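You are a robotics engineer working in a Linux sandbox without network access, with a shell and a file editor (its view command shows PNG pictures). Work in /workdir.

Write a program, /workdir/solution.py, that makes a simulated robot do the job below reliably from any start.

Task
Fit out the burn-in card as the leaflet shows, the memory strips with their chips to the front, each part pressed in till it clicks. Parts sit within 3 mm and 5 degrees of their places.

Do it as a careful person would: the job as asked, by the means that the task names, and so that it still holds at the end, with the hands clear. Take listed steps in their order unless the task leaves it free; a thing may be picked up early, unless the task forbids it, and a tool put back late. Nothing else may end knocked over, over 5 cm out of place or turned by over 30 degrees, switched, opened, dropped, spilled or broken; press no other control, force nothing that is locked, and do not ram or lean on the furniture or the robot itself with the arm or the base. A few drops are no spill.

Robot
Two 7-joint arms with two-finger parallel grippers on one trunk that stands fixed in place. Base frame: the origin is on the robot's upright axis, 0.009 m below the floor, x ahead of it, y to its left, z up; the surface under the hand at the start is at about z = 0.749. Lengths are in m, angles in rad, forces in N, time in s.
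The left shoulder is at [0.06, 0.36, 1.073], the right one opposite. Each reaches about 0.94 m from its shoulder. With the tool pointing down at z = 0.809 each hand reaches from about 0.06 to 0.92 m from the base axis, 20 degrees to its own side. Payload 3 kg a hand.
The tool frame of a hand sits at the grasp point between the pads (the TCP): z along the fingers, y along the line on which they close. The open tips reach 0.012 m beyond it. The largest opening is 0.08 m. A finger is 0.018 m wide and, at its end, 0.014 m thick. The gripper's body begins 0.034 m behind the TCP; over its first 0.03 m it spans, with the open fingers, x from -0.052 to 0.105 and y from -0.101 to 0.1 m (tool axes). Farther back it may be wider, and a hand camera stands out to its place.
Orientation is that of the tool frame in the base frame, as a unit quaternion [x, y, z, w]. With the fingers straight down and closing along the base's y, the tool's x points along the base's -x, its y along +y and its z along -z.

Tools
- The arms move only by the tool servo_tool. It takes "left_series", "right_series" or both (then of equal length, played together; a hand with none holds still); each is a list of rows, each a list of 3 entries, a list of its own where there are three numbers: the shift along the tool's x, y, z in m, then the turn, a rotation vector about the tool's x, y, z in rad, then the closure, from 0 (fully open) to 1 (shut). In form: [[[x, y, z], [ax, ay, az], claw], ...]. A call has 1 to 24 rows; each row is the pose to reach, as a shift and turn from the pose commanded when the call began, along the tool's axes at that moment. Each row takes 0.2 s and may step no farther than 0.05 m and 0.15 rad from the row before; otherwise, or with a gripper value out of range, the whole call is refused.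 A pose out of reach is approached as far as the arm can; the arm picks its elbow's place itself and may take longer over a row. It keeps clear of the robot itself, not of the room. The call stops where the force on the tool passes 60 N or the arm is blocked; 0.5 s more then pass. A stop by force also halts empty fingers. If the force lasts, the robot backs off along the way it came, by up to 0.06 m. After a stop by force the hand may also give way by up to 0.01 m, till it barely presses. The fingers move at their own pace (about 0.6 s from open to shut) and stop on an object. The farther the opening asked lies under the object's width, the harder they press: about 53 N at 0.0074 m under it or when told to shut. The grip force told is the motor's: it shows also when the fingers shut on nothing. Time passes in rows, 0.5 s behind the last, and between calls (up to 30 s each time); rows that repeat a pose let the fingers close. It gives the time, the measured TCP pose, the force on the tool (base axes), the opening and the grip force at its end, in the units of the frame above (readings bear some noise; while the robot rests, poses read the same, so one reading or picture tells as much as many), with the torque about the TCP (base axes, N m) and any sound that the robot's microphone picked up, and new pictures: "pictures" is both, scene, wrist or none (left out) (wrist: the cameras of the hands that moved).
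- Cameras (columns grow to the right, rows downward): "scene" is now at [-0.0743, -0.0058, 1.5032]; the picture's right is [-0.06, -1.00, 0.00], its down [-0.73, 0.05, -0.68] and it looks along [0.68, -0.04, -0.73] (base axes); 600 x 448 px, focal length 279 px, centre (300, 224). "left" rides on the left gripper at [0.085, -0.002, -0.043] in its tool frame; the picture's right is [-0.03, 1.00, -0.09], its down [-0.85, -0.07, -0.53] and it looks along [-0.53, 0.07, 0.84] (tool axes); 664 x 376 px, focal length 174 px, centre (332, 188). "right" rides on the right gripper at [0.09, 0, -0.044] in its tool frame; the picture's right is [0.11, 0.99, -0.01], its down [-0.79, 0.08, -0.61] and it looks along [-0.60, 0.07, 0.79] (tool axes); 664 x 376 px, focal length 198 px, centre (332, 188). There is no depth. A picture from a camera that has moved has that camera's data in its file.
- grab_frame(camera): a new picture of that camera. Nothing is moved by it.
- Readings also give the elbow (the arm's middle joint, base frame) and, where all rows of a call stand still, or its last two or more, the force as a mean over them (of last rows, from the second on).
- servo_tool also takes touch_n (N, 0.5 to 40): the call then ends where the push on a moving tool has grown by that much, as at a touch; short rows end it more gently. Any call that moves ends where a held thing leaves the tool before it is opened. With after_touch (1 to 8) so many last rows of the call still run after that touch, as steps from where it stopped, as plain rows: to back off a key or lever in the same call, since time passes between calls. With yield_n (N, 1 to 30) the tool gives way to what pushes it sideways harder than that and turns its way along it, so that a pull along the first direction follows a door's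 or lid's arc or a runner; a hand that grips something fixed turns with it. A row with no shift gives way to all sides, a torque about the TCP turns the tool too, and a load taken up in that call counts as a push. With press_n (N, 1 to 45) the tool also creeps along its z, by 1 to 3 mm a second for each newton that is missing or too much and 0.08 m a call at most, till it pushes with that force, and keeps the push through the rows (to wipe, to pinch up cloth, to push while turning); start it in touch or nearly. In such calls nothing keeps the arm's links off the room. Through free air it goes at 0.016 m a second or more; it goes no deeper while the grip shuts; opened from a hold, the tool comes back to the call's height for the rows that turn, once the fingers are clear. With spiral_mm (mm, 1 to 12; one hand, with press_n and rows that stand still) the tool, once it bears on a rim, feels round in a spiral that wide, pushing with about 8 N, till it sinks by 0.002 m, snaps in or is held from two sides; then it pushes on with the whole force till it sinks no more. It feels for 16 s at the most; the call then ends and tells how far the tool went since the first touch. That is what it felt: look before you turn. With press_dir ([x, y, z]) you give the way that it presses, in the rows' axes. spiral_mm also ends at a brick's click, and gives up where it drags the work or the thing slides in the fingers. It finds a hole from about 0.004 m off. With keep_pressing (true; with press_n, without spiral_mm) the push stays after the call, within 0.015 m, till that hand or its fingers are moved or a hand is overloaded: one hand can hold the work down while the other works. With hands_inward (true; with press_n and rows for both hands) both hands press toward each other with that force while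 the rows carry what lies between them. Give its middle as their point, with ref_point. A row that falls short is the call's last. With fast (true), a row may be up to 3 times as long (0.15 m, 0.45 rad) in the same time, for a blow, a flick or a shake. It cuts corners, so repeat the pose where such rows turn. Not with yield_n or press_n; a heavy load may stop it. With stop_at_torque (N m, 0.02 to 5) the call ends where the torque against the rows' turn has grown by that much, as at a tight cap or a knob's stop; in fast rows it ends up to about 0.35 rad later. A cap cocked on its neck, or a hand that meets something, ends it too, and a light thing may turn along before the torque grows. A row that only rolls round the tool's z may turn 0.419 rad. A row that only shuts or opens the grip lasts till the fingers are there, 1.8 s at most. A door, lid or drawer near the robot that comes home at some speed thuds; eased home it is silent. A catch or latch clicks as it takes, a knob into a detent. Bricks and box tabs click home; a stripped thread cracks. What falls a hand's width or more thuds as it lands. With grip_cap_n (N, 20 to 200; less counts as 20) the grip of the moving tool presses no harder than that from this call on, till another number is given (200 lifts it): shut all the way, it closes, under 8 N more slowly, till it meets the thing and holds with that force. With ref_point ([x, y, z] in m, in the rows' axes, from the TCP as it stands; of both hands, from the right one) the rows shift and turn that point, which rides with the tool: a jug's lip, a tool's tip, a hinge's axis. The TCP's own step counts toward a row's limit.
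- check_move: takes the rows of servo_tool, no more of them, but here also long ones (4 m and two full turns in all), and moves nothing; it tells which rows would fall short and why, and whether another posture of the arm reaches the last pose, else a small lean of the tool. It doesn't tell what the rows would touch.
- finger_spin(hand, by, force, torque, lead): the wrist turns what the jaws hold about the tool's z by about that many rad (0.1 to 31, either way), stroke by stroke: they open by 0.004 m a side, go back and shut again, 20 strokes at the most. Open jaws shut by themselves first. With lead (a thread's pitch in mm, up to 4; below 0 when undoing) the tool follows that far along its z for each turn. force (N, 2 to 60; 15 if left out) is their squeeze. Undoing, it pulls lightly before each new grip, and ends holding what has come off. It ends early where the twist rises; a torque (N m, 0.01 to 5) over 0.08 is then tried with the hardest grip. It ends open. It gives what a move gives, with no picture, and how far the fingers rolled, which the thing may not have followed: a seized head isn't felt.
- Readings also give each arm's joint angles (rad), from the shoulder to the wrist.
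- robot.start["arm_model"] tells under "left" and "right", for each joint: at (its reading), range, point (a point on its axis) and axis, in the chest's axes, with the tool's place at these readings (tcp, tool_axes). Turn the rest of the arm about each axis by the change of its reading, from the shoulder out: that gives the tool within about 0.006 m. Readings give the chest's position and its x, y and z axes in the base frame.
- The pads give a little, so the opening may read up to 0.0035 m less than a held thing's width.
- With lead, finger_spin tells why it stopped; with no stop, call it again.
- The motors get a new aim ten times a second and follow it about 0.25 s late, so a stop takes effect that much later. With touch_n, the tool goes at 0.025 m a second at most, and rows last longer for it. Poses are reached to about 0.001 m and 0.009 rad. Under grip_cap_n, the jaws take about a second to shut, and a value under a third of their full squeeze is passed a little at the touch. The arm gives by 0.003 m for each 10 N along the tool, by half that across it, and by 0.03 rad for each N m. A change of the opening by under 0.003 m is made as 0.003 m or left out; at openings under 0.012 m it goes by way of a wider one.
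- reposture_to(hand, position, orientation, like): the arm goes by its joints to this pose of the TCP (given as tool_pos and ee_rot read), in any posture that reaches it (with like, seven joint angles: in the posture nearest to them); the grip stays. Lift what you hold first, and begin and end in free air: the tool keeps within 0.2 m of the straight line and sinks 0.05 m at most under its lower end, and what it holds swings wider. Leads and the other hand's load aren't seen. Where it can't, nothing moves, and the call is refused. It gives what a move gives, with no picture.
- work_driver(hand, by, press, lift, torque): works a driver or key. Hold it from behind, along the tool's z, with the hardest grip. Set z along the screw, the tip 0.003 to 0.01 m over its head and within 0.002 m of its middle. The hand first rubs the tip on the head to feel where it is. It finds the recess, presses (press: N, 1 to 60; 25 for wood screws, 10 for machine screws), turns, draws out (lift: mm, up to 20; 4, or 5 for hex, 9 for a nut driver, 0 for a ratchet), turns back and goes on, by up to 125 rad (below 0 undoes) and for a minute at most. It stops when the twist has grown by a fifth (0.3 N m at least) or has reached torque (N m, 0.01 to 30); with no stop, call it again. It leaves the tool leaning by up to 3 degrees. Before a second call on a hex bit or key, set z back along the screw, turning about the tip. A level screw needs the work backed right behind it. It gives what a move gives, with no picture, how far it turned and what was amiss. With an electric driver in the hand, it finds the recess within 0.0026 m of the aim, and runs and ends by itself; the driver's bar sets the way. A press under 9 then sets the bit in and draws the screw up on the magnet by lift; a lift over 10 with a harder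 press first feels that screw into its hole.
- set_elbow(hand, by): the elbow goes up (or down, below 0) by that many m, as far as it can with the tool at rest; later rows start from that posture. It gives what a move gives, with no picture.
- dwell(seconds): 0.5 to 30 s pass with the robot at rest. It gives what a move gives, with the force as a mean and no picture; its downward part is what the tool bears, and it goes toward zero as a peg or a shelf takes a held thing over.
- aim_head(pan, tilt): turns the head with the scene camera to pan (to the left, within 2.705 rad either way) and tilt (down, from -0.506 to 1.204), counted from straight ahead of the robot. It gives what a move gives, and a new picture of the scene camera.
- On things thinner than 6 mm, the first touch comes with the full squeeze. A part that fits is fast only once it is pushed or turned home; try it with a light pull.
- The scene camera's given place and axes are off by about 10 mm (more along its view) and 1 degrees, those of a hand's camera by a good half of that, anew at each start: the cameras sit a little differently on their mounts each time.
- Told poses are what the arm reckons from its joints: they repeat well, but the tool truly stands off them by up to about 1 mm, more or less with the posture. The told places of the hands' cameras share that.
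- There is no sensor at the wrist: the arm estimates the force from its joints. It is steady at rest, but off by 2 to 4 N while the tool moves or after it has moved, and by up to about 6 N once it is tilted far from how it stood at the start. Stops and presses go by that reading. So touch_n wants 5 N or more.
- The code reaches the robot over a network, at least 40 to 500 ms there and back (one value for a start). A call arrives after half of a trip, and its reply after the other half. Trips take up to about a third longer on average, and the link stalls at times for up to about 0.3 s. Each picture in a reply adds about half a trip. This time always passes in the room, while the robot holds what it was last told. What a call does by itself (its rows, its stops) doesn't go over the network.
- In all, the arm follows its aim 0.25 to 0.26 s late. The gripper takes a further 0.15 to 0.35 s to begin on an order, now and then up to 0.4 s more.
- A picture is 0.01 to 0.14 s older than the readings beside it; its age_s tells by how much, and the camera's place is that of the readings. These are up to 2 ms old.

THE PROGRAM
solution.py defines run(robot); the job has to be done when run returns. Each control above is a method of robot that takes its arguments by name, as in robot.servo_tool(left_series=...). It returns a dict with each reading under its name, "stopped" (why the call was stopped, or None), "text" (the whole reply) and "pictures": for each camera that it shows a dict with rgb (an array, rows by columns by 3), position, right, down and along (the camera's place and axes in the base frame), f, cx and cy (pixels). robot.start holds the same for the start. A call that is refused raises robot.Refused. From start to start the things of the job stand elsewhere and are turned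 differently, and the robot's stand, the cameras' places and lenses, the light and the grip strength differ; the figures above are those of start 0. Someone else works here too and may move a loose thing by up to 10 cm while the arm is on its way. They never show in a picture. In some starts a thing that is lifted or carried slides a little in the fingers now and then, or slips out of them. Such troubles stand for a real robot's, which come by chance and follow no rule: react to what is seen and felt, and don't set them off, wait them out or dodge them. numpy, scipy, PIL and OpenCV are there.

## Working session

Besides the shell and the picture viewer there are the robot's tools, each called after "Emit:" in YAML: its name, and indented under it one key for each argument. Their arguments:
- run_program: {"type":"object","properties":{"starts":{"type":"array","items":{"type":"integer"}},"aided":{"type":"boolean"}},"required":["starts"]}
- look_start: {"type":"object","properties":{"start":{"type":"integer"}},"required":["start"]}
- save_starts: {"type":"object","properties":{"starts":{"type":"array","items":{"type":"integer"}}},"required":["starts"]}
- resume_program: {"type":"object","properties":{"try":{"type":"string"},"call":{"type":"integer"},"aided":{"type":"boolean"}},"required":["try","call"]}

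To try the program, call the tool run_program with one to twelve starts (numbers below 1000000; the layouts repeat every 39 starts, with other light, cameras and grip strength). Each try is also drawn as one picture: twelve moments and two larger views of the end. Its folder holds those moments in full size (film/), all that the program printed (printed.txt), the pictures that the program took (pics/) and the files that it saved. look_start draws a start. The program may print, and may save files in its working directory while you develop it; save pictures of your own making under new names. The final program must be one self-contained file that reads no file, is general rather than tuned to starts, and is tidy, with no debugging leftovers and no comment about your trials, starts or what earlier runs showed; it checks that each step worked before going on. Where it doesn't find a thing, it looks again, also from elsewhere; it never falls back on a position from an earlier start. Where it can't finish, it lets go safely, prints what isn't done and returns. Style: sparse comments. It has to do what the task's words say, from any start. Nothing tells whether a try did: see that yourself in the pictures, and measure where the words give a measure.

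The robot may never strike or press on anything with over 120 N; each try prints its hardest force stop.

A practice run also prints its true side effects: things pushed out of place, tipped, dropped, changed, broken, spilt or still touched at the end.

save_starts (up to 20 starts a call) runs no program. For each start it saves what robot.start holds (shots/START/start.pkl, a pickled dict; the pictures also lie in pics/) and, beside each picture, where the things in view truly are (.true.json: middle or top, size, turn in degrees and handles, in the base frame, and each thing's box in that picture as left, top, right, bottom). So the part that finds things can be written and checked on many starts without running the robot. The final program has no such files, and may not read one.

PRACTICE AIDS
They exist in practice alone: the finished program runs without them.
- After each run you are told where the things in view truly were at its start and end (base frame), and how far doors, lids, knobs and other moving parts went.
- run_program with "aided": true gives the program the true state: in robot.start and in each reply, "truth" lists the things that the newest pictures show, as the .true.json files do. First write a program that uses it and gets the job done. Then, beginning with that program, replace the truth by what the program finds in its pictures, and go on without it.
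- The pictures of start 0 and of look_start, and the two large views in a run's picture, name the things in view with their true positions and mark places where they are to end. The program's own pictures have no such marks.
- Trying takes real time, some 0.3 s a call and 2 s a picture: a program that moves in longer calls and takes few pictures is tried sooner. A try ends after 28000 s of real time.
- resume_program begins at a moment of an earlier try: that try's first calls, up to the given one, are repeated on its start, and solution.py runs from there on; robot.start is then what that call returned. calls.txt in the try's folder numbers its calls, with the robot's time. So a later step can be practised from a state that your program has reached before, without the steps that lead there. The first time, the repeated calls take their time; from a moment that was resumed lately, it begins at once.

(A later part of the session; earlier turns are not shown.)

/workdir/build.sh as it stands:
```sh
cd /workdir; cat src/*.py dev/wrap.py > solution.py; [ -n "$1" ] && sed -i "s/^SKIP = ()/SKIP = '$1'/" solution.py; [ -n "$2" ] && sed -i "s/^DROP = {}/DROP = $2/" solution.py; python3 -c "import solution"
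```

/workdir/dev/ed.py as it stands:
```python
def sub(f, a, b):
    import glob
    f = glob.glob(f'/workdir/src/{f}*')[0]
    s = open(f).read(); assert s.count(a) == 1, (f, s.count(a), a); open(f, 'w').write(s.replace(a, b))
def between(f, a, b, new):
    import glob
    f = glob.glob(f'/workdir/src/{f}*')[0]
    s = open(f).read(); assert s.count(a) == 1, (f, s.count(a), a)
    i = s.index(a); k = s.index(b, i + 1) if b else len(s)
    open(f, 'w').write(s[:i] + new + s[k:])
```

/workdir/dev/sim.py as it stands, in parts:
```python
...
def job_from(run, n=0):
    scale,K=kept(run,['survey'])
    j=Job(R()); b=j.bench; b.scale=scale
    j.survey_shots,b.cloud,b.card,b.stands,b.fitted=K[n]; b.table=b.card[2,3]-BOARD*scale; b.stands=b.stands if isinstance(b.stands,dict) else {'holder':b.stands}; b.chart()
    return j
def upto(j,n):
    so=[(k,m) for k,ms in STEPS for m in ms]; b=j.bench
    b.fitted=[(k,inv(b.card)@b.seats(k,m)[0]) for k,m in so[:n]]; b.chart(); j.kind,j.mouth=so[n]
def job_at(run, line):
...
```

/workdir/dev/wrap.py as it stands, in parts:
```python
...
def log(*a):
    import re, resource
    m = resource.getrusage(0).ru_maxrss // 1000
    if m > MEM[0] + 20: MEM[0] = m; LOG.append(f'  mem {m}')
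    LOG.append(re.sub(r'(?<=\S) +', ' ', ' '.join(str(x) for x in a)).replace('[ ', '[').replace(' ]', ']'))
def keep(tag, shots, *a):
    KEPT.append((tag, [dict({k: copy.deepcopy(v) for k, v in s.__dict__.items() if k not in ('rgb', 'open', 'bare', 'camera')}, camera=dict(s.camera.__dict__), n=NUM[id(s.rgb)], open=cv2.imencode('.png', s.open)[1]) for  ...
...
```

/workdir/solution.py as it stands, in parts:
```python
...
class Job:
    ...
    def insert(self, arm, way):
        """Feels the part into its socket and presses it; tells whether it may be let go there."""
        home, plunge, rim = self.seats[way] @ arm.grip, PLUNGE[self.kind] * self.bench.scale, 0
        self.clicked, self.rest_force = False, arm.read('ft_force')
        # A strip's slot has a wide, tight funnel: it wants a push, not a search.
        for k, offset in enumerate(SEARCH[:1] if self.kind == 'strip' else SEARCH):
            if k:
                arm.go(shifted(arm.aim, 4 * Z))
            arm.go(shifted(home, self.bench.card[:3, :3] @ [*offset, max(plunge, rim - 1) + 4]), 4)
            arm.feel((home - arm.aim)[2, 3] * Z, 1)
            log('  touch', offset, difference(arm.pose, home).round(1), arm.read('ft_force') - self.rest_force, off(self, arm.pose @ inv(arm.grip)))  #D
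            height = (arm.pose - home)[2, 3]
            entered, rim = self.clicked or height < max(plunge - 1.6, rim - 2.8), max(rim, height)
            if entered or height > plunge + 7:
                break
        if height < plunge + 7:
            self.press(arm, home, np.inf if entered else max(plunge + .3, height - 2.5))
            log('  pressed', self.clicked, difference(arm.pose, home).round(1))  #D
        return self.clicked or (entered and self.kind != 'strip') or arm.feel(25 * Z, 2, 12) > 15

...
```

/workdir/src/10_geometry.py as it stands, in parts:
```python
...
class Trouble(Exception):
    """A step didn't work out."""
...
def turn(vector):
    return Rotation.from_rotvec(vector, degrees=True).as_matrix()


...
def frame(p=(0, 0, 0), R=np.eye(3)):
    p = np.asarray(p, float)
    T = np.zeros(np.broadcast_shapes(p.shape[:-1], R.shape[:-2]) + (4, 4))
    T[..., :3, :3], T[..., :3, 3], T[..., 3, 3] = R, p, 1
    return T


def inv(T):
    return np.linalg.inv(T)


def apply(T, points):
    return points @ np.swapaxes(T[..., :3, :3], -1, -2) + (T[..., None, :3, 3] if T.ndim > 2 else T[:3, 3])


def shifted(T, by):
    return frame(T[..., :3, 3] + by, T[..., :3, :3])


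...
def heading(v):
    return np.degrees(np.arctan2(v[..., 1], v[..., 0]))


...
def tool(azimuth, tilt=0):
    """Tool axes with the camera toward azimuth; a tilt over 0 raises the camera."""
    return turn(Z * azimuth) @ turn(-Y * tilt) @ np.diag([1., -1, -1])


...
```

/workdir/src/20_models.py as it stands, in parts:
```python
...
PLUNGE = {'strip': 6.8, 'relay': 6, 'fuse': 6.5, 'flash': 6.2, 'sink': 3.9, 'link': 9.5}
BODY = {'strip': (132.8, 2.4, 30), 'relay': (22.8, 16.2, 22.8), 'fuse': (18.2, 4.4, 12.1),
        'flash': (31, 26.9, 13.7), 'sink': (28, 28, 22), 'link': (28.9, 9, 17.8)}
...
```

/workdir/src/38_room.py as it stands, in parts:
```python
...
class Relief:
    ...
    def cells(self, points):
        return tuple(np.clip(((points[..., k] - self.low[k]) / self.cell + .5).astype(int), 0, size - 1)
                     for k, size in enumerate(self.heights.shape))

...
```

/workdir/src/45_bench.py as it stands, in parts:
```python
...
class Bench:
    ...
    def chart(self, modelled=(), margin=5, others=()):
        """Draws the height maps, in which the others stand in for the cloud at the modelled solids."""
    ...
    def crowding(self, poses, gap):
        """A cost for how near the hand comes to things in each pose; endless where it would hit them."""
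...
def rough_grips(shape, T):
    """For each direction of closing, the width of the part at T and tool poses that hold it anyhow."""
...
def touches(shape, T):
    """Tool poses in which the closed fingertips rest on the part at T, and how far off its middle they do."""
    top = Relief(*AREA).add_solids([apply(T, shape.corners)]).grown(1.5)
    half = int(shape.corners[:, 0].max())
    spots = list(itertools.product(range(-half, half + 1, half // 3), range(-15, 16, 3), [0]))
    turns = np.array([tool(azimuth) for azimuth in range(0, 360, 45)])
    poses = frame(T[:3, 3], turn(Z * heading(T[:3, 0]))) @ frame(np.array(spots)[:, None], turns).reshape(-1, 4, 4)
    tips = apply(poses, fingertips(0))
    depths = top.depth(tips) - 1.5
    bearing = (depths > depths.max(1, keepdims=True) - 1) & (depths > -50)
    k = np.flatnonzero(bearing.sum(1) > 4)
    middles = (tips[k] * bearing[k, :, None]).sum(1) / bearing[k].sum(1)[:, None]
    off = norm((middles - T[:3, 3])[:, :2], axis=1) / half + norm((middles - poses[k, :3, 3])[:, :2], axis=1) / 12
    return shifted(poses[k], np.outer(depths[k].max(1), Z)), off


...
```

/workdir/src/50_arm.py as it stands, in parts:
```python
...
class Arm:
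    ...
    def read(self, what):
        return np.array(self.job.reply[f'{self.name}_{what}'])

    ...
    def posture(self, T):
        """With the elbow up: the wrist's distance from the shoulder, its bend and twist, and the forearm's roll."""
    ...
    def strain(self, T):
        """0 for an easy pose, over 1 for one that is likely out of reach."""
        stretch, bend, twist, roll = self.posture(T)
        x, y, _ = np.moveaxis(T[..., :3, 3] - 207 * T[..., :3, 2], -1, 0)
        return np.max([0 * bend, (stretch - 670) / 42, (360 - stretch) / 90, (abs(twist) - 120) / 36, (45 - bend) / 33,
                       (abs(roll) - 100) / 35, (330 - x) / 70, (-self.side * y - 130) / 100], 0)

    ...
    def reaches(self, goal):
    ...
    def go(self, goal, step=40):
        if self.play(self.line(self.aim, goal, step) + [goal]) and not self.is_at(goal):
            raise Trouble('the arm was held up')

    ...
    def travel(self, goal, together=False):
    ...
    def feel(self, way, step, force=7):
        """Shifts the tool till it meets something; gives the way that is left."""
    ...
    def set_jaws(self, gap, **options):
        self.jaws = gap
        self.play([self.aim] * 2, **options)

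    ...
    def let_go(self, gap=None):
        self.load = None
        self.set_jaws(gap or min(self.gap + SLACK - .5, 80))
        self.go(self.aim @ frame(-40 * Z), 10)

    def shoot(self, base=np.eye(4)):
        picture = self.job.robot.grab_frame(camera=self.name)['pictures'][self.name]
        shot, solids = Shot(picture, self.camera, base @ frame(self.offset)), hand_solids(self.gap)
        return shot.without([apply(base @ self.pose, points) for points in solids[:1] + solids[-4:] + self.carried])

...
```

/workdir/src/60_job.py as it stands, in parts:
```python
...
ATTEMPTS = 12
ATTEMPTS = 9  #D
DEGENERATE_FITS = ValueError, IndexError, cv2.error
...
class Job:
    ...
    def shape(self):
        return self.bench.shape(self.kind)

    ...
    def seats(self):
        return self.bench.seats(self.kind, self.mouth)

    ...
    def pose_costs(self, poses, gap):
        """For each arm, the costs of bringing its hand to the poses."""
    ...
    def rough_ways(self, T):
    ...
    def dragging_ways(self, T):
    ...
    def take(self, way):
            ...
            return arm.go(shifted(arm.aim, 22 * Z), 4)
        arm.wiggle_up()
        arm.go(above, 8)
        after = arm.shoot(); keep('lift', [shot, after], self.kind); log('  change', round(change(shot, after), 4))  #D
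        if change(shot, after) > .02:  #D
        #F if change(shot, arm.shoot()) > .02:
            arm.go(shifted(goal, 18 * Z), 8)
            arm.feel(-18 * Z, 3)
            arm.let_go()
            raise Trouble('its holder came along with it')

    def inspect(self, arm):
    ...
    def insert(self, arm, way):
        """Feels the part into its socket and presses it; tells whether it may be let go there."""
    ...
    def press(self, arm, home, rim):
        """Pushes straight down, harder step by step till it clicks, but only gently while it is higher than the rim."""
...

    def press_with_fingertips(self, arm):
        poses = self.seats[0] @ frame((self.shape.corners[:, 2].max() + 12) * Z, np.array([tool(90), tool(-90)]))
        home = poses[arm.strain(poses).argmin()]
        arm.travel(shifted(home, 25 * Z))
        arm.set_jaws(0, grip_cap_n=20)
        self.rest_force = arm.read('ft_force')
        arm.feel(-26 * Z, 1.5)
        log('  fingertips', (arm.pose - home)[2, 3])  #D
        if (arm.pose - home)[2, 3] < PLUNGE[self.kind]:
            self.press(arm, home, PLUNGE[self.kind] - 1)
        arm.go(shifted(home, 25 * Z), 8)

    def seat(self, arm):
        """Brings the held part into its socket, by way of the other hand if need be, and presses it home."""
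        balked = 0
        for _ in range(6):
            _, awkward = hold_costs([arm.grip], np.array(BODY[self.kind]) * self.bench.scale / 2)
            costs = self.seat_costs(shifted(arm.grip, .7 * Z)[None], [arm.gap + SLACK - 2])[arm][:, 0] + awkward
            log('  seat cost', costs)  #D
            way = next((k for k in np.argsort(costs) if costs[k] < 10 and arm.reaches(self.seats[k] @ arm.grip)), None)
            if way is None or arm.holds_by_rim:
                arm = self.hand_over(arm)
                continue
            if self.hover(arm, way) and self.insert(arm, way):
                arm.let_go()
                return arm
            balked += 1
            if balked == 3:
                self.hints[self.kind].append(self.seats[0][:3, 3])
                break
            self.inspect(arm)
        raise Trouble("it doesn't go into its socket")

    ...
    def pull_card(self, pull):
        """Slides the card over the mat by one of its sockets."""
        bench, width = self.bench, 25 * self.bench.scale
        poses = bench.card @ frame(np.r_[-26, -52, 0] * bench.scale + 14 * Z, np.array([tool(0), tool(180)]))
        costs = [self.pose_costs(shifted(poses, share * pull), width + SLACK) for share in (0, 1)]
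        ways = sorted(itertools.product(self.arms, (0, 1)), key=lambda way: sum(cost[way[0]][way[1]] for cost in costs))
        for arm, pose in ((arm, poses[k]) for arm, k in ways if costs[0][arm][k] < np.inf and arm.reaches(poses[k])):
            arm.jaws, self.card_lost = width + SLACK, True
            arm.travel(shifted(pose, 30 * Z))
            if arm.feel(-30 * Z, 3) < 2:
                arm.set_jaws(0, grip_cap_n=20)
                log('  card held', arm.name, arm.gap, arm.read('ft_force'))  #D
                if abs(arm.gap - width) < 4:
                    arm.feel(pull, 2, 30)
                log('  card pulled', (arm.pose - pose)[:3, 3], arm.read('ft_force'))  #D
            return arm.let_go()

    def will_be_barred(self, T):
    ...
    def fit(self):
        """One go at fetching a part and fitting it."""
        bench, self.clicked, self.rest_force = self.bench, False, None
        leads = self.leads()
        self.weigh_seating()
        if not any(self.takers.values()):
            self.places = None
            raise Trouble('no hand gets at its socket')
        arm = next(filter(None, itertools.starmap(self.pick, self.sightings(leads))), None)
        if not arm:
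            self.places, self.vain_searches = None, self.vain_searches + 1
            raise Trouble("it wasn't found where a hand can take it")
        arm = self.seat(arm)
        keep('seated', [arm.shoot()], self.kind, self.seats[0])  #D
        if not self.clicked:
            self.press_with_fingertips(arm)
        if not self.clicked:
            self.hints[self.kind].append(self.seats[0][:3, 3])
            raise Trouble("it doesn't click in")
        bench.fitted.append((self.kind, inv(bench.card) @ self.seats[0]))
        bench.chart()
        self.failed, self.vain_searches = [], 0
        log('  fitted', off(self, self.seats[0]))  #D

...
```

```bash
cd /workdir && f=$(ls runs/046_start32/pics/ | grep png | sort -n | head -1); mv runs/046_start32/pics/$f runs/046_start32/pics/000_$f; cat > /tmp/t.py <<'EOF'
import sys; sys.path.insert(0,'/workdir/dev'); sys.path.insert(0,'/workdir')
from sim import *
L=open('/workdir/runs/046_start32/log.txt').read().split('\n')
line=[i for i,l in enumerate(L) if l.startswith('  no way')][0]
j,S,T=job_at('046*',line); b=j.bench
print(T[:3,3], heading(T[:3,0]), T[:3,2], (inv(b.card)@T)[:3,3])
b.chart([apply(T,j.shape.corners)],5)
P=np.vstack([p for w,p in rough_grips(j.shape,T)]); W=np.concatenate([[w]*len(p) for w,p in rough_grips(j.shape,T)])
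P=shifted(P,.8*Z)
for arm in j.arms:
    path=np.array([P, shifted(P,50*Z), P@frame(-45*Z)]); st=arm.strain(path).max(0)
    cr=b.crowding(P,24)
    tilt=np.round(np.degrees(np.arcsin(P[:,2,0]))); az=np.round(np.degrees(np.arctan2(P[:,1,0],P[:,0,0])))
    print(arm.name,(st<1).sum(),(cr<np.inf).sum())
    for t in np.unique(tilt):
        print(int(t),' '.join(f"{st[(tilt==t)&(az==a)].min():4.1f}{'*' if (cr[(tilt==t)&(az==a)]<np.inf).any() else ' '}" for a in np.unique(az)[::3]))
    print('  ',np.unique(az)[::3])
H=np.maximum(b.seen.heights,b.exact.heights)-b.table
im=cv2.applyColorMap(np.clip(np.sqrt(np.maximum(H,0))*20,0,255).astype(np.uint8),cv2.COLORMAP_TURBO)[...,::-1].copy()
i,k=b.exact.cells(T[:3,3]); cv2.circle(im,(int(k),int(i)),4,(255,255,255),1)
wr('a.png',cv2.resize(im[i-170:i+90,k-200:k+200][::-1,::-1],None,fx=2,fy=2,interpolation=0))
EOF
python3 /tmp/t.py; sed -n 53,185p /tmp/l.txt | grep -v "track\|confirm\|heard"
```

```text
[880.19  -9.64 742.47] -66.99541822410539 [0.9  0.39 0.17] [ 81.25 140.99 -10.48]
right 0 18
-24  1.6   1.5   1.6   1.8   2.3   2.8   3.4   4.1   4.7   5.2   5.6   5.7   5.6   5.3   4.7   4.1   3.4   2.8   2.3   1.8 
-12  2.3*  2.2   2.3   2.4   2.7   3.0   3.3   3.6   3.9   4.1   4.3   4.3   4.3   4.1   3.9   3.6   3.3   3.0   2.7   2.4 
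0  3.1   3.1   3.1   3.2   3.2   3.2   3.3   3.2   3.2   3.2   3.1   3.1   3.1   3.2   3.2   3.2   3.3   3.2   3.2   3.2 
12  4.3   4.3   4.3   4.1   3.9   3.6   3.3   3.0   2.7   2.4   2.3   2.2   2.3   2.4   2.7   3.0   3.3   3.6   3.9   4.1 
21  5.3   5.4   5.3   5.0   4.5   3.9   3.4   2.9   2.4   2.0   1.7   1.7   1.7   2.0   2.3   2.9   3.4   3.9   4.5   5.0 
30  6.3   6.4   6.3   5.8   5.2   4.4   3.5   2.8   2.1   1.6   1.3   1.3   1.4   1.6   2.1   2.8   3.5   4.3   5.2   5.8 
45  7.9   8.1   7.9   7.3   6.3   5.1   3.8   2.8   1.9   1.3   1.1   1.2   1.6   1.3   1.9   2.8   3.8   5.1   6.3   7.2 
   [-175. -157. -139. -121. -103.  -85.  -67.  -49.  -31.  -13.    5.   23.   41.   59.   77.   95.  113.  131.  149.  167.]
left 0 18
-24  1.9   2.3   2.8   3.4   4.0   4.7   5.2   5.7   5.9   5.8   5.6   5.1   4.6   3.9   3.3   2.6   2.1   1.8   1.7   1.7 
-12  2.5*  2.8   3.1   3.4   3.7   3.9   4.2   4.4   4.5   4.5   4.4   4.2   3.9   3.6   3.3   3.0   2.7   2.5   2.4   2.4 
0  3.3   3.4   3.5   3.5   3.5   3.4   3.3   3.3   3.3   3.3   3.3   3.4   3.5   3.5   3.5   3.4   3.3   3.3   3.3   3.3 
12  4.4   4.2   3.9   3.6   3.3   3.0   2.7   2.5   2.4   2.4   2.5   2.8   3.1   3.4   3.7   3.9   4.2   4.4   4.5   4.5 
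21  5.3   4.9   4.4   3.8   3.3   2.7   2.3   2.0   1.8   1.9   2.1   2.4   2.9   3.4   3.9   4.5   5.0   5.3   5.5   5.5 
30  6.2   5.6   4.9   4.0   3.3   2.5   1.9   1.6   1.4   1.5   1.7   2.1   2.8   3.5   4.2   5.0   5.8   6.3   6.6   6.5 
45  7.7   6.9   5.8   4.5   3.3   2.4   1.6   1.4   1.2   1.2   1.4   1.8   2.7   3.6   4.8   6.0   7.1   7.8   8.2   8.2 
   [-175. -157. -139. -121. -103.  -85.  -67.  -49.  -31.  -13.    5.   23.   41.   59.   77.   95.  113.  131.  149.  167.]
relay (83, 60, 7.3) t 910.5
  locate [564.98 -252.18 747.09] 0.76 off [0.4 0.5 -0.1] yaw -0 tilt 90/90
  pick right 7.6 w 22 tilt 20 grip [0. 6.15 -6.49] off [0.4 0.5 -0.1] yaw -0 tilt 90/90
  closed 21.7 21.1 21.8 [-4.8 1.7 9.8]
  seat cost [inf inf]
  meeting [0. -60. 90.] [6.4, 3.7, None, 6.4, 3.7, None] [-1.54 0. 10.66] [0.5 0. -0.87]
  offer right [0.1 -1.4 2.7 0.4 0.1 -0.9] 0.68 off [0.1 -1. -2.2] yaw 0 tilt 65/64
  taker 3.7 w 15 [-1.54 0. 10.66] [0.5 0. -0.87]
  closed 15.4 14.6 21.5 [2.7 1.9 1.3]
  seat cost [3.42 inf]
  lost at [646. -23. 837.]
TROUBLE it slipped out of the fingers
relay (83, 60, 7.3) t 996.9
holder [774.18 -110.47 739.52] 0.56 28
leads [([604.0, -14.0], 0.76), ([815.0, -107.0], 0.44), ([719.0, -271.0], 0.35), ([798.0, -253.0], 0.45), ([878.0, -14.0], 0.24), ([678.0, 340.0], 0.49)]
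  locate [620.82 -33.48 770.19] 0.1 off [-16.8 20.5 -14.3] yaw 7 tilt 0/0
  locate [617.22 -26.89 766.] 0.11 off [-13.2 13.9 -10.1] yaw 7 tilt 0/0
  locate [604.19 -12.99 756.21] 0.62 off [-0.2 -0. -0.4] yaw 1 tilt 0/0
  pick right 3.4 w 22 tilt 10 grip [0. 1.94 11.03] off [-0.2 -0. -0.4] yaw 1 tilt 0/0
  closed 21.7 21.1 21.9 [-2.5 0.7 -0.1]
  seat cost [inf 2.1]
  touch (0, 0) [0.3 -0.2 8.8 -0. -0.1 -0.] [0.6 -0.3 -0.2] off [-0.2 -0.3 -8.9] yaw -0 tilt 0/0
  touch (0, -1.2) [-0.6 -0.5 8.9 0.1 -0.2 -0.] [1.6 -0.5 -0.4] off [-0.3 -0. -9.] yaw -0 tilt 0/0
  touch (0, 1.2) [0.5 -0. 11.1 -0.1 0.3 -0.] [0.8 -0.7 0.1] off [-0.3 0.5 -8.2] yaw -0 tilt 0/0
  touch (1.2, 0) [0.2 -1.3 11.3 -0.1 0.2 -0.] [0.3 0.2 0.8] off [-0. 0.8 -8.4] yaw -0 tilt 0/0
  touch (-1.2, 0) [0.2 0.3 8.7 -0.1 0.3 -0.] [-0.6 0.3 0.5] off [-0. 0.2 -8.8] yaw -0 tilt 0/0
  touch (0, 0) [-0.3 -0.2 8.6 0.1 -0.2 -0.] [-1.2 -0.5 -0.2] off [-0.6 0.7 -8.7] yaw -0 tilt 0/0
  pressed False [-0.5 -0.8 8.6 0.2 -0.2 -0.]
  held right [-3.1 -0.1 7.8 -0.2 -4.3 -0.5] 0.87 off [0.1 1.6 0.] yaw -1 tilt 85/84
  seat cost [inf 2.17]
  touch (0, 0) [-0.3 -0.7 1.1 0.2 0.1 0.] [-0.6 -1. 1.8] off [0.5 0.1 -1.3] yaw -1 tilt 1/0
  pressed False [-5.6 -1.4 -18.5 0.2 0.1 0.]
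! right [797. -18. 820.] None ['right hand out of reach, approached as far as the arm can: row 2 (row 2: the arm is stretched; short by 0.003 m and 0.017 rad)']
! right [797. -18. 820.] None ['right hand out of reach, approached as far as the arm can: row 5 (row 5: the arm is stretched; short by 0.01 m and 0.052 rad)']
! right [797. -18. 820.] None ['right hand out of reach, approached as far as the arm can: row 2 (row 2: the arm is stretched; short by 0.008 m and 0.035 rad)']
TROUBLE the arm was held up
relay (83, 60, 7.3) t 1359.0
  locate [677.53 338.38 761.51] 0.38 off [119.6 -356.1 9.7] yaw -58 tilt 0/37
  locate [798.57 -251.86 749.92] 0.35 off [-2.5 233.2 16.3] yaw -71 tilt 0/172
  locate [821.22 -106.92 753.37] 0.34 off [-24.2 88.2 13.] yaw -30 tilt 0/158
  locate [722.62 -270.18 752.16] 0.25 off [75.9 250.6 15.7] yaw 25 tilt 0/114
  locate [611.27 -19.4 764.11] 0.0 off [182.9 0.8 7.1] yaw -51 tilt 0/40
TROUBLE it wasn't found where a hand can take it
relay (83, 60, 7.3) t 1485.4
holder [773.9 -110.17 739.68] 0.56 28
leads [([796.0, -20.0], 0.65), ([817.0, -110.0], 0.5), ([721.0, -271.0], 0.4), ([910.0, 43.0], 0.27), ([879.0, -10.0], 0.22), ([799.0, -255.0], 0.39)]
  locate [796.16 -18.83 772.33] 0.63 off [-0.2 -0.2 -0.5] yaw 2 tilt 0/0
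  pick right 3.8 w 22 tilt 20 grip [0. -0.34 10.77] off [-0.2 -0.2 -0.5] yaw 2 tilt 0/0
  closed 21.7 21.4 22.0 [-1.3 1.3 -0.1]
  seat cost [inf 1.81]
  touch (0, 0) [0.5 -0.3 1.4 -0.2 -0.2 -0.3] [4.4 0.7 0.8] off [-0.8 0.5 -0.1] yaw 0 tilt 2/0
  pressed True [-0.3 0. -3.7 0.3 -0.3 -0.1]
  fitted off [-0.3 0.2 -0.8] yaw -0 tilt 0/0
fuse (83, 22, 7.8) t 1656.6
leads [([881.0, -10.0], 0.75), ([866.0, -207.0], 0.74), ([809.0, -115.0], 0.39), ([718.0, -259.0], 0.19), ([678.0, 331.0], 0.47), ([626.0, -188.0], 0.29)]
  locate [880.11 -9.7 742.71] 0.83 off [-0.2 -0.1 -0.1] yaw 0 tilt 87/79
  no way 0 []
  locate [866.2 -206.28 742.] 0.79 off [-0.1 0.5 0.2] yaw -0 tilt 87/87
  pick right 11.8 w 17 tilt 13 grip [0. -11.22 -10.1] off [-0.1 0.5 0.2] yaw -0 tilt 87/87
  closed 17.3 16.1 22.0 [-1.8 0.4 4.9]
  seat cost [inf inf]
  meeting [0. 0. 55.] [5.1, 4.3, None, 5.0, 4.3, None] [0. -6.46 13.59] [0. 0.17 -0.98]
  lost at [642. -56. 809.]
TROUBLE it slipped out of the fingers
fuse (83, 22, 7.8) t 1726.7
holder [773.3 -109.89 739.81] 0.47 28
leads [([647.0, -111.0], 0.73), ([880.0, -10.0], 0.71), ([815.0, -118.0], 0.28), ([706.0, -125.0], 0.5), ([678.0, 331.0], 0.52), ([716.0, -259.0], 0.27)]
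  locate [660.46 -33.04 758.84] 0.27 off [-11.9 -75.6 -19.9] yaw 55 tilt 87/164
  locate [658.07 -41.26 752.72] 0.23 off [-10.3 -64.2 -12.7] yaw 12 tilt 87/128
  locate [647.16 -110.81 741.53] 0.76 off [-0.5 -0.1 0.6] yaw 1 tilt 87/87
  pick left 11.2 w 17 tilt 3 grip [0. -10. 0.] off [-0.5 -0.1 0.6] yaw 1 tilt 87/87
  closed 17.3 17.0 22.5 [-0.8 1.2 4.8]
  seat cost [inf inf]
  offers [None, None, None, None, None, None] 0
TROUBLE it can't be fitted as it is held
fuse (83, 22, 7.8) t 1939.5
  locate [565.1 -55.39 741.82] 0.73 off [-0.8 0. 0.3] yaw 0 tilt 87/87
  pick left 7.8 w 17 tilt 3 grip [0. 10. -10.] off [-0.8 0. 0.3] yaw 0 tilt 87/87
  closed 17.3 16.1 22.1 [-2.4 1.8 6.5]
  seat cost [inf inf]
  meeting [0. 0. 55.] [4.2, 3.1, None, 4.2, 3.1, None] [0. 0. 13.7] [0. 0. -1.]
  offer left [0.9 -0.7 -0.6 1.6 -0.3 1.5] 0.65 off [-0.3 0.9 -0.4] yaw 3 tilt 46/46
  taker 3.4 w 4 [0. 0. 14.5] [0. 0. -1.]
  closed 4.2 4.0 22.3 [-2.8 0.4 2.8]
  seat cost [3.17 2.19]
  touch (0, 0) [-0.2 0.1 1.2 0.2 0.4 -0.2] [0.8 1.9 2.1] off [0.6 -0.1 0.3] yaw 0 tilt 1/0
  pressed True [0.1 0.2 -1.9 0.1 0.2 -0.2]
  fitted off [0.3 0.2 -0.4] yaw -0 tilt 0/0
fuse (83, -5, 7.8) t 2072.2
  locate [880.05 -9.79 743.3] 0.86 off [-0.2 -0. -0.6] yaw 0 tilt 87/77
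  no way 0 []
  locate [681.88 334.18 765.61] 0.33 off [197.3 -346.8 -25.3] yaw 73 tilt 87/122
  locate [706.65 -126.18 746.97] 0.3 off [56.2 101.2 13.6] yaw -12 tilt 0/140
  locate [656.54 -113.92 759.35] 0.03 off [106.3 88.3 5.7] yaw -63 tilt 0/50
  locate [573.13 -66.1 756.21] 0.0 off [190. 40.9 8.8] yaw -71 tilt 0/52
TROUBLE it wasn't found where a hand can take it
fuse (83, -5, 7.8) t 2199.9
holder [774.15 -110.8 739.42] 0.64 28
leads [([880.0, -10.0], 0.71), ([677.0, 331.0], 0.44), ([629.0, -187.0], 0.33), ([809.0, -115.0], 0.5), ([708.0, -258.0], 0.13), ([706.0, -123.0], 0.39)]
  locate [880.15 -9.52 742.89] 0.85 off [-0.3 -0.2 -0.3] yaw 0 tilt 87/79
  no way 0 []
  locate [811.49 -117.32 756.64] 0.29 off [-49. 93.1 3.6] yaw -27 tilt 0/151
  locate [677.79 332.2 767.86] 0.28 off [84.2 -358.2 -7.1] yaw 82 tilt 0/136
  locate [707.31 -125.6 747.7] 0.36 off [55.3 99.7 13.4] yaw -7 tilt 0/127
  locate [634.96 -185.88 748.43] 0.18 off [126. 161.9 11.4] yaw -84 tilt 0/180
TROUBLE it wasn't found where a hand can take it
fuse (83, -5, 7.8) t 2423.6
holder [772.63 -110.42 739.77] 0.4 28
leads [([881.0, -10.0], 0.72), ([809.0, -114.0], 0.47), ([716.0, -258.0], 0.3), ([681.0, 329.0], 0.38), ([625.0, -200.0], 0.42), ([718.0, -120.0], 0.5)]
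  locate [880.02 -9.55 741.9] 0.81 off [-0.1 -0.2 0.3] yaw -0 tilt 87/87
  no way 0 []
  locate [727.36 -122.11 748.83] 0.26 off [33.8 95. 13.3] yaw 9 tilt 0/105
  locate [812.43 -118.19 761.62] 0.38 off [-50.9 94.7 4.5] yaw -33 tilt 0/13
  locate [628.99 -211.72 746.95] 0.33 off [130. 188.4 13.6] yaw -70 tilt 0/139
  locate [677.56 331.79 763.66] 0.36 off [85.2 -357.8 -2.4] yaw 70 tilt 0/123
TROUBLE it wasn't found where a hand can take it
fuse (83, -5, 7.8) t 2643.2
holder [773.93 -110.49 739.55] 0.64 28
leads [([881.0, -10.0], 0.69), ([710.0, -259.0], 0.18), ([676.0, 332.0], 0.52), ([708.0, -127.0], 0.42), ([829.0, -112.0], 0.46), ([627.0, -212.0], 0.51)]
  locate [880.01 -9.63 742.92] 0.78 off [-0.1 -0.1 -0.4] yaw -0 tilt 87/80
  no way 0 []
  locate [681.84 333.99 765.21] 0.34 off [81.3 -359.7 -3.8] yaw 58 tilt 0/121
  locate [627.27 -212.92 749.87] 0.24 off [133.7 188.9 9.9] yaw -58 tilt 0/180
  locate [826.31 -116.21 747.47] 0.38 off [-66.8 91.8 12.7] yaw 53 tilt 0/151
  locate [707.32 -126.93 749.44] 0.29 off [55.4 101.1 11.6] yaw 1 tilt 0/128
```

View /workdir/v/a.png

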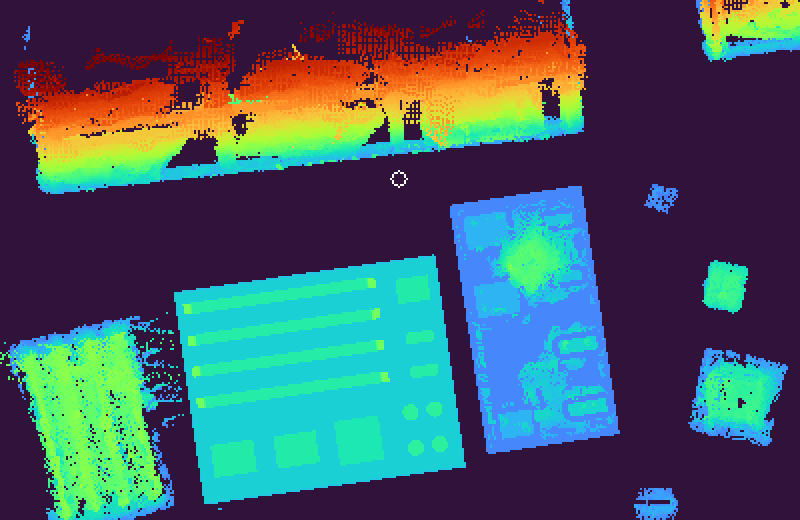

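```bash
cd /workdir && cat > /tmp/t.py <<'EOF'
import sys; sys.path.insert(0,'/workdir/dev'); sys.path.insert(0,'/workdir')
from sim import *
L=open('/workdir/runs/046_start32/log.txt').read().split('\n')
line=[i for i,l in enumerate(L) if l.startswith('  no way')][0]
j,S,T=job_at('046*',line); b=j.bench
b.chart([apply(T,j.shape.corners)],5)
pickle.dump((b.card,b.table,b.scale,b.stands,b.cloud,T),open('/tmp/s32.pkl','wb'))
ch=np.array(list(itertools.product(range(0,360,10),range(-30,51,3),(-15,-8,0,8,15),(0,-5,-10))))
R=np.array([tool(a,t)@turn(X*r) for a,t,r,_ in ch])
tips=np.einsum('nij,kj->nki',R,np.array([(x,y,12) for x in (-9,0,9) for y in (-14,0,14)]))
low=(tips[...,2]<tips[...,2].min(1,keepdims=True)+.1); c=(tips*low[...,None]).sum(1)/low.sum(1)[:,None]
P=frame(apply(T,np.outer(ch[:,3],Z))*[1,1,0]+(b.table+4)*Z-c,R)
cr=b.crowding(P,0)
for arm in j.arms:
    st=arm.strain(P); sp=arm.strain(np.array([P, shifted(P,50*Z), P@frame(-45*Z)])).max(0)
    k=np.flatnonzero(cr<np.inf); k=k[np.argsort(sp[k])]
    print(arm.name); [print(ch[i],round(st[i],2),round(sp[i],2),round(cr[i],1),np.round(arm.posture(P[i]))) for i in k[:6]]
    k=k[ch[k,2]==0]; print(' no roll'); [print(ch[i],round(st[i],2),round(sp[i],2),round(cr[i],1),np.round(arm.posture(P[i]))) for i in k[:6]]
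EOF
python3 /tmp/t.py; grep -h "^check" runs/04[3-6]*/log.txt | grep stretched | cut -c1-40 | sort -k3 | head -20
```

```text
right
[ 20  36   8 -10] 1.12 1.12 0.8 [ 717.   22. -144.   13.]
[ 20  36   0 -10] 1.13 1.13 0.9 [ 717.   22. -128.   -4.]
[ 20  36  -8 -10] 1.13 1.13 1.0 [ 718.   24. -114.  -20.]
[ 30  36   0 -10] 1.14 1.14 1.0 [ 718.   23. -149.    9.]
[ 10  36   8 -10] 1.14 1.14 1.5 [ 718.   21. -123.   -1.]
[ 10  36   0 -10] 1.17 1.17 0.9 [ 719.   26. -110.  -16.]
 no roll
[ 20  36   0 -10] 1.13 1.13 0.9 [ 717.   22. -128.   -4.]
[ 30  36   0 -10] 1.14 1.14 1.0 [ 718.   23. -149.    9.]
[ 10  36   0 -10] 1.17 1.17 0.9 [ 719.   26. -110.  -16.]
[ 20  33   0 -10] 1.23 1.23 1.0 [ 722.   30. -130.   -3.]
[ 30  33   0 -10] 1.24 1.24 1.0 [ 722.   30. -147.    7.]
[20 36  0 -5] 1.24 1.24 0.9 [ 722.   26. -129.   -4.]
left
[320  39  15   0] 1.42 1.42 2.8 [ 730.   20. -138.   11.]
[320  33  15 -10] 1.43 1.43 1.5 [ 730.   28. -138.   12.]
[  0  36  -8 -10] 1.48 1.48 1.5 [ 732.   27. -101.   14.]
[ 10  33 -15 -10] 1.5 1.5 1.1 [733.  28. -96.  11.]
[320  33  15  -5] 1.51 1.51 1.8 [ 733.   28. -138.   12.]
[  0  33 -15  -5] 1.52 1.52 1.5 [ 734.   27. -115.   -1.]
 no roll
[  0  36   0 -10] 1.53 1.53 1.5 [734.  33. -92.  25.]
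[350  36   0   0] 1.58 1.58 1.5 [ 736.   29. -109.   16.]
[350  33   0  -5] 1.61 1.61 1.5 [ 737.   32. -110.   14.]
[  0  33   0 -10] 1.63 1.63 1.5 [738.  36. -95.  22.]
[340  33   0   0] 1.64 1.64 1.6 [ 739.   30. -128.    4.]
[350  30   0 -10] 1.65 1.65 1.5 [ 739.   36. -112.   12.]
```

```bash
cd /workdir && python3 - <<'EOF'
import sys; sys.path.insert(0,'dev')
from ed import *
sub('45', "turns = np.array([tool(azimuth) for azimuth in range(0, 360, 45)])", "turns = np.array([tool(azimuth, tilt) for azimuth in range(0, 360, 30) for tilt in (0, 20, 35)])")
between('60', "    def press_with_fingertips(self, arm):", "    def seat(self, arm):", '''    def fingertip_pose(self):
        """An arm and the pose in which its closed fingertips would rest on the middle of the seated part."""
        turns = np.array([tool(azimuth, tilt) for azimuth in (90, -90) for tilt in range(-24, 25, 8)])
        tips = 12 * Z - np.outer(np.sign(turns[:, 2, 0].round(2)), X) * 9 * (BODY[self.kind][1] > 12)
        poses = self.seats[0] @ frame(self.shape.corners[:, 2].max() * Z, turns) @ frame(-tips)
        ways = [(cost + 8 * abs(pose[2, 0]), arm, pose) for arm, costs in self.pose_costs(poses, 0).items()
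                for cost, pose in zip(costs, poses) if cost < np.inf]
        for _, arm, pose in sorted(ways, key=lambda way: way[0]):
            if arm.reaches(pose):
                return arm, pose
        raise Trouble('no hand gets at its socket')

    def press_with_fingertips(self):
        arm, home = self.fingertip_pose()
        arm.set_jaws(0, grip_cap_n=20)
        arm.travel(shifted(home, 25 * Z))
        self.rest_force = arm.read('ft_force')
        arm.feel(-26 * Z, 1.5)
        log('  fingertips', arm.name, home[:3, 2], (arm.pose - home)[2, 3])  #D
        if (arm.pose - home)[2, 3] < PLUNGE[self.kind]:
            self.press(arm, home, PLUNGE[self.kind] - 1)
        arm.go(shifted(home, 25 * Z), 8)
        if not self.clicked:
            raise Trouble("it doesn't click in")

''')
sub('60', '''        if not self.clicked:
            self.press_with_fingertips(arm)
        if not self.clicked:
            self.hints[self.kind].append(self.seats[0][:3, 3])
            raise Trouble("it doesn't click in")
''', '''        if not self.clicked:
            self.hints[self.kind].append(self.seats[0][:3, 3])
            self.press_with_fingertips()
            self.hints[self.kind].pop()
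''')
sub('60', '''        arm = self.seat(arm)
        keep('seated', [arm.shoot()], self.kind, self.seats[0])  #D
''', '''        self.seat(arm)
''')
sub('60', '''                arm.let_go()
                return arm
            balked += 1''', '''                return arm.let_go()
            balked += 1''')
EOF
cat > /tmp/t.py <<'EOF'
import sys; sys.path.insert(0,'/workdir/dev'); sys.path.insert(0,'/workdir')
from sim import *
Arm.reaches=lambda s,g: True
for run in ('046_start32','043_start53','043_start30','044_start66','044_start42'):
    j=job_from('/workdir/runs/'+run); b=j.bench; out=[]
    for n in range(12):
        upto(j,n)
        try:
            arm,P=j.fingertip_pose(); Q=inv(j.seats[0])@P
            tips=apply(Q,np.array([(x,0,12) for x in (-9,0,9)])); k=tips[:,2].argmin()
            out.append(f'{j.kind[:2]}:{arm.name[0]}{np.degrees(np.arcsin(P[2,0])):.0f}'+(f'(y{tips[k,1]:.0f},z{tips[k,2]-j.shape.corners[:,2].max():.1f})' if abs(P[2,0])>.05 else ''))
        except Trouble: out.append(j.kind+':NONE')
    print(run,*out)
L=open('/workdir/runs/046_start32/log.txt').read().split('\n')
j,S,T=job_at('046*',[i for i,l in enumerate(L) if l.startswith('  no way')][0]); b=j.bench
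for dx in (0,-6,-10,-14,-20):
    T2=shifted(T,[dx,0,0]); b.chart([apply(T,j.shape.corners)],5); t=time.time()
    w=sorted(j.dragging_ways(T2),key=lambda w:w.cost); print(dx,len(j.rough_ways(T2)),len([x for x in w if x.cost<40]),w and (round(w[0].cost,1),w[0].pull,(T2@w[0].grip)[:3,2]),round(time.time()-t))
EOF
python3 /tmp/t.py
```

```text
046_start32 st:l0 st:l0 st:l0 st:l0 re:r16(y0,z0.0) fu:r0 fu:r0 fl:l0 fl:r0 si:r0 li:r0 li:l0
043_start53 st:l0 st:l-0 st:l0 st:l0 re:r0 fu:r-0 fu:r-0 fl:l0 fl:r-0 si:r0 li:l0 li:l0
043_start30 st:r-0 st:l0 st:l0 st:l-0 re:r0 fu:r-0 fu:l-0 fl:l-0 fl:l-0 si:l-0 li:l-0 li:l-0
044_start66 st:l8(y-9,z-1.3) st:l-0 st:l0 st:l0 re:r0 fu:r0 fu:r-0 fl:l-0 fl:r0 si:l-0 li:l0 li:l-0
044_start42 st:r-0 st:r0 st:r0 st:r0 re:l-0 fu:l-0 fu:l0 fl:r0 fl:r0 si:l0 li:l0 li:l0
0 0 0 (np.float64(inf), array([-16.76,  12.63,   0.  ]), array([ 0.,  0., -1.])) 1
-6 0 0 (np.float64(inf), array([-16.76,  12.63,   0.  ]), array([ 0.,  0., -1.])) 1
-10 0 0 (np.float64(inf), array([-16.76,  12.63,   0.  ]), array([ 0.,  0., -1.])) 1
-14 0 0 (np.float64(inf), array([-8.2 , 19.32,  0.  ]), array([ 0.,  0., -1.])) 1
-20 0 1 (np.float64(30.8), array([  8.2 , -19.32,   0.  ]), array([ 0.57, -0.07, -0.82])) 1
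```

```bash
cd /workdir && bash build.sh "strip flash link" && sed -i 's/^            self.press(arm, home, np.inf if entered/            entered or self.press(arm, home, np.inf if entered/; s/^ATTEMPTS = 9  #D/ATTEMPTS = 3/' solution.py && grep -n "entered or self.press" solution.py
```

```text
2094:            entered or self.press(arm, home, np.inf if entered else max(plunge + .3, height - 2.5))
```

Emit:
run_program:
  starts: [71]
  aided: true

```text
start 71: the program ran to its end; ended at 1183 s after 753 calls; force stops 0; side effects: none; picture: runs/047_start71/film.png
truly, at the start (base frame, m): memory strip middle [0.686, 0.255, 0.76], turned 13.0 degrees; memory strip middle [0.691, 0.233, 0.76], turned 13.0 degrees; memory strip middle [0.697, 0.211, 0.76], turned 13.0 degrees; memory strip middle [0.702, 0.189, 0.76], turned 14.0 degrees; flash carrier middle [0.816, -0.107, 0.756], turned 131.0 degrees; flash carrier middle [0.799, -0.253, 0.75], turned 169.0 degrees; heat sink middle [0.515, 0.044, 0.75], turned 71.0 degrees; orange relay middle [0.567, -0.254, 0.747], turned -146.0 degrees; blade fuse middle [0.837, 0.027, 0.742], turned 111.0 degrees; blade fuse middle [0.849, -0.201, 0.742], turned 75.0 degrees; bias link middle [0.632, -0.201, 0.744], turned 91.0 degrees; bias link middle [0.716, -0.119, 0.75], turned -165.0 degrees; cube sensor middle [0.621, 0.333, 0.757], turned -80.0 degrees; round sensor middle [0.612, 0.385, 0.761], turned -80.0 degrees; clamp thumb nut middle [0.679, 0.341, 0.755], turned -80.0 degrees; memory strip holder middle [0.694, 0.223, 0.747], turned -77.0 degrees
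truly, at the end (base frame, m): memory strip middle [0.686, 0.255, 0.76], turned 13.0 degrees; memory strip middle [0.691, 0.233, 0.76], turned 13.0 degrees; memory strip middle [0.697, 0.211, 0.76], turned 13.0 degrees; flash carrier middle [0.816, -0.107, 0.756], turned 131.0 degrees; flash carrier middle [0.799, -0.253, 0.75], turned 169.0 degrees; heat sink middle [0.684, 0.021, 0.765], turned 99.0 degrees; orange relay middle [0.798, -0.019, 0.768], turned 98.0 degrees; blade fuse middle [0.762, -0.024, 0.763], turned 99.0 degrees; blade fuse middle [0.935, -0.185, 0.742], turned 75.0 degrees; bias link middle [0.632, -0.201, 0.744], turned 91.0 degrees; bias link middle [0.716, -0.119, 0.75], turned -165.0 degrees; fixture plate middle [0.614, 0.565, 0.794], turned -96.0 degrees; socket thumb nut middle [0.699, -0.431, 0.801], turned -36.0 degrees; clamp thumb nut middle [0.669, 0.397, 0.755], turned -80.0 degrees; cube sensor middle [0.621, 0.333, 0.757], turned -80.0 degrees; pressure plate middle [0.729, -0.453, 0.789], turned -36.0 degrees
fitted 3 calls 753 pics 225 mem 507 cpu 111 ['it has to be laid in the open first', 'it was moved', "it wasn't found where a hand can take it", "it wasn't found where a hand can take it"]
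```

```bash
cd /workdir && grep -v "reposture\|->\|mem\|  strip\|rack\|  down\|change\|track\|heard" runs/047_start71/log.txt | cut -c1-170 | sed -n '9,200p' | grep -v "^strip\|^flash\|^link" | grep -v "locate.* 0\.[0-3][0-9]* off"; grep -h "^check" runs/*/log.txt | grep stretched | sed 's/.*\[\([0-9]*\)\..*/\1/' | sort -n | uniq -c | tr '\n' ';' | tr -s ' '; grep -l "it was moved" runs/*/log.txt runs/*/printed.txt
```

```text
fuse (83, 22, 7.8) t 196.9
leads [([840.0, 29.0], 0.65), ([852.0, -202.0], 0.74), ([718.0, -255.0], 0.23), ([812.0, -117.0], 0.42), ([679.0, 334.0], 0.47), ([709.0, -127.0], 0.46)]
  locate [839.47 28.97 741.56] 0.83 off [0.5 -0.8 0.6] yaw -1 tilt 87/87
  barred? 0
  pick left 16.5 rough w 24 tilt 21 grip [0.46 11.85 -2.2] off [0.5 -0.8 0.6] yaw -1 tilt 87/87
  confirm [-0.19 0.04 -0.03 -0.02] 0.74
  closed 23.5 21.8 34.7 [-3. 0.2 7.2]
TROUBLE it has to be laid in the open first
fuse (83, 22, 7.8) t 258.3
  locate [545.84 -55.67 742.23] 0.81 off [-0.2 -0.4 0.2] yaw -0 tilt 87/82
  barred? 9683
sink (24, -52, 5.9) t 341.2
leads [([515.0, 45.0], 0.74), ([798.0, 56.0], 0.39), ([747.0, -145.0], 0.23), ([797.0, 109.0], 0.43), ([794.0, 118.0], 0.36), ([715.0, -148.0], 0.24), ([512.0, 47.0], 0.6
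relay (83, 60, 7.3) t 341.2
  locate [565.11 -251.45 747.01] 0.75 off [0.3 -0.2 -0.] yaw 0 tilt 90/90
  pick right 7.9 w 22 tilt 20 grip [0. 5.98 -12.82] off [0.3 -0.2 -0.] yaw 0 tilt 90/90
  confirm [-0.54 0.98 0.1 0.01] 0.84
  closed 21.7 21.1 34.9 [-1.8 0.4 8.2]
  seat cost [inf inf]
  meeting [0. 0. 55.] [2.9, 6.2, None, 2.9, 6.2, None] [0. 0.62 13.4] [0. -0.34 -0.94]
  offer right [0.1 -0.1 0.1 0.1 -0.1 0.1] 0.87 off [0.2 -1.6 -1.1] yaw 0 tilt 68/65
  taker 2.9 w 22 [0. 0.62 13.4] [0. -0.34 -0.94]
  closed 21.7 20.7 34.7 [1.2 0.8 3.9]
  seat cost [inf 2.17]
  touch (0, 0) [-0.7 -0.4 2.9 -0. -0.1 -0.2] [-0.9 -1.2 4.1] off [1.9 -0.9 -0.3] yaw -0 tilt 2/0
  pressed False [-0.7 -0.4 2.9 -0. -0.1 -0.2]
  fingertips right [0.27 0.04 -0.96] 1.9119958591210207
   push [3.4 -1. 7.2] [-1. 0. 9.] 1.8
   push [4.5 -0.6 12.7] [0. 0. 16.] 1.6
   push [5.6 -0.6 17.6] [-2. -2. 23.] 0.6
  fitted off [0.2 -1.3 0.6] yaw -1 tilt 0/0
fuse (83, 22, 7.8) t 486.5
  locate [545.69 -55.75 742.09] 0.8 off [-0.1 -0.3 0.3] yaw 0 tilt 87/82
  pick left 8.6 w 17 tilt 8 grip [0. 11.2 -10.] off [-0.1 -0.3 0.3] yaw 0 tilt 87/82
  confirm [-0.43 -0.44 0.07 0.13] 0.72
  closed 17.3 15.8 34.6 [-2.8 1.9 8.8]
  seat cost [inf inf]
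  meeting [0. 0. 55.] [3.6, 2.4, None, 3.7, 2.4, None] [0. 0. 12.8] [0. 0. -1.]
  offer left [-1.3 0.5 0.3 1.2 -0.3 1.] 0.51 off [-0.2 1. -0.4] yaw 2 tilt 51/46
  taker 2.1 w 4 [0. 0. 11.2] [0. 0. -1.]
  closed 4.2 3.7 35.4 [1. 1. -0.7]
  seat cost [3.48 2.6]
  touch (0, 0) [2.2 -1.8 6.9 0.1 -0. -0.1] [0.8 0.9 -0.5] off [0.2 -1. -1.] yaw -0 tilt 3/0
  touch (0, -1.2) [-0.6 0.7 2.5 0.2 -0.1 -0.1] [1.2 1. 5.2] off [1. -1.5 -0.6] yaw -0 tilt 1/0
  pressed False [-0.6 0.7 2.5 0.2 -0.1 -0.1]
  fingertips right [-0. -0. -1.] 1.4722269508313275
   push [1.3 1.3 5.7] [-2. 0. 10.] 1.4
   push [2.4 1.8 10.7] [-2. -1. 16.] 1.2
   push [3.5 2.3 15.6] [-3. -1. 24.] 0.1
  fitted off [0.3 -0.7 -0.] yaw 1 tilt 0/0
fuse (83, -5, 7.8) t 616.0
  locate [851.84 -201.58 741.65] 0.78 off [0.2 -0.2 0.5] yaw 0 tilt 87/87
  pick right 9.3 w 17 tilt 3 grip [0. 10. -10.] off [0.2 -0.2 0.5] yaw 0 tilt 87/87
  confirm [0. 0. 0. 0.] 0.0
TROUBLE it was moved
fuse (83, -5, 7.8) t 643.5
TROUBLE it wasn't found where a hand can take it
fuse (83, -5, 7.8) t 770.5
holder [774.07 -109.25 739.3] 0.52 28
leads [([939.0, -185.0], 0.8), ([718.0, -257.0], 0.23), ([707.0, -122.0], 0.46), ([825.0, -115.0], 0.54), ([677.0, 333.0], 0.5), ([802.0, -263.0], 0.46)]
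  locate [938.12 -185.11 741.83] 0.8 off [-0. -0.7 0.3] yaw 0 tilt 87/87
  no way 0 []
  locate [706.63 -124.56 748.36] 0.41 off [55.9 98.6 12.6] yaw -12 tilt 0/129
TROUBLE it wasn't found where a hand can take it
sink (24, -52, 5.9) t 987.1
holder [774.45 -109.57 739.53] 0.56 28
leads [([515.0, 44.0], 0.82), ([716.0, -148.0], 0.27), ([802.0, 49.0], 0.37), ([747.0, -141.0], 0.23), ([734.0, 37.0], 0.52), ([794.0, 100.0], 0.29), ([515.0, 44.0], 0.82
  locate [514.51 44.75 750.05] 0.83 off [0.5 -0.7 -0.] yaw 0 tilt 0/0
  pick right 1.6 w 27 tilt 0 grip [0. 0. 8.] off [0.5 -0.7 -0.] yaw 0 tilt 0/0
  confirm [-0.16 0.37 0.2 -0.06] 0.8
  closed 26.6 25.8 34.9 [0.1 0.9 -0.9]
  seat cost [inf 0.98]
  touch (0, 0) [0.8 -0.6 1.1 -0.1 -0.1 -0.1] [-3.5 0.6 3.5] off [0.9 -0.4 -0.3] yaw -0 tilt 0/0
  pressed False [0.8 -0.6 1.1 -0.1 -0.1 -0.1]
  fingertips right [-0. -0. -1.] 0.6484445868157991
   push [2. -0.4 4.9] [-3. -2. 11.] 0.5
   push [2.9 0.4 9.5] [-1. -2. 16.] 0.4
   push [4. 1.1 15.2] [-2. -2. 26.] 0.3
   push [5. 1.9 19.8] [-3. -2. 34.] 0.1
   push [6. 2.3 23.7] [-2. -2. 41.] -0.5
  fitted off [0.7 -1. -0.3] yaw 1 tilt 0/0
runs/015_start0/log.txt
runs/019_start3/log.txt
runs/020_start3/log.txt
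runs/023_start7/log.txt
runs/026_start46/log.txt
runs/029_start16/log.txt
runs/031_start52/log.txt
runs/034_start20/log.txt
runs/034_start23/log.txt
runs/037_start63/log.txt
runs/047_start71/log.txt
runs/015_start0/printed.txt
runs/020_start3/printed.txt
runs/023_start7/printed.txt
runs/026_start46/printed.txt
runs/029_start16/printed.txt
runs/031_start52/printed.txt
runs/034_start20/printed.txt
runs/034_start23/printed.txt
runs/037_start63/printed.txt
runs/038_start28/printed.txt
runs/038_start31/printed.txt
runs/045_start32/printed.txt
runs/047_start71/printed.txt
```

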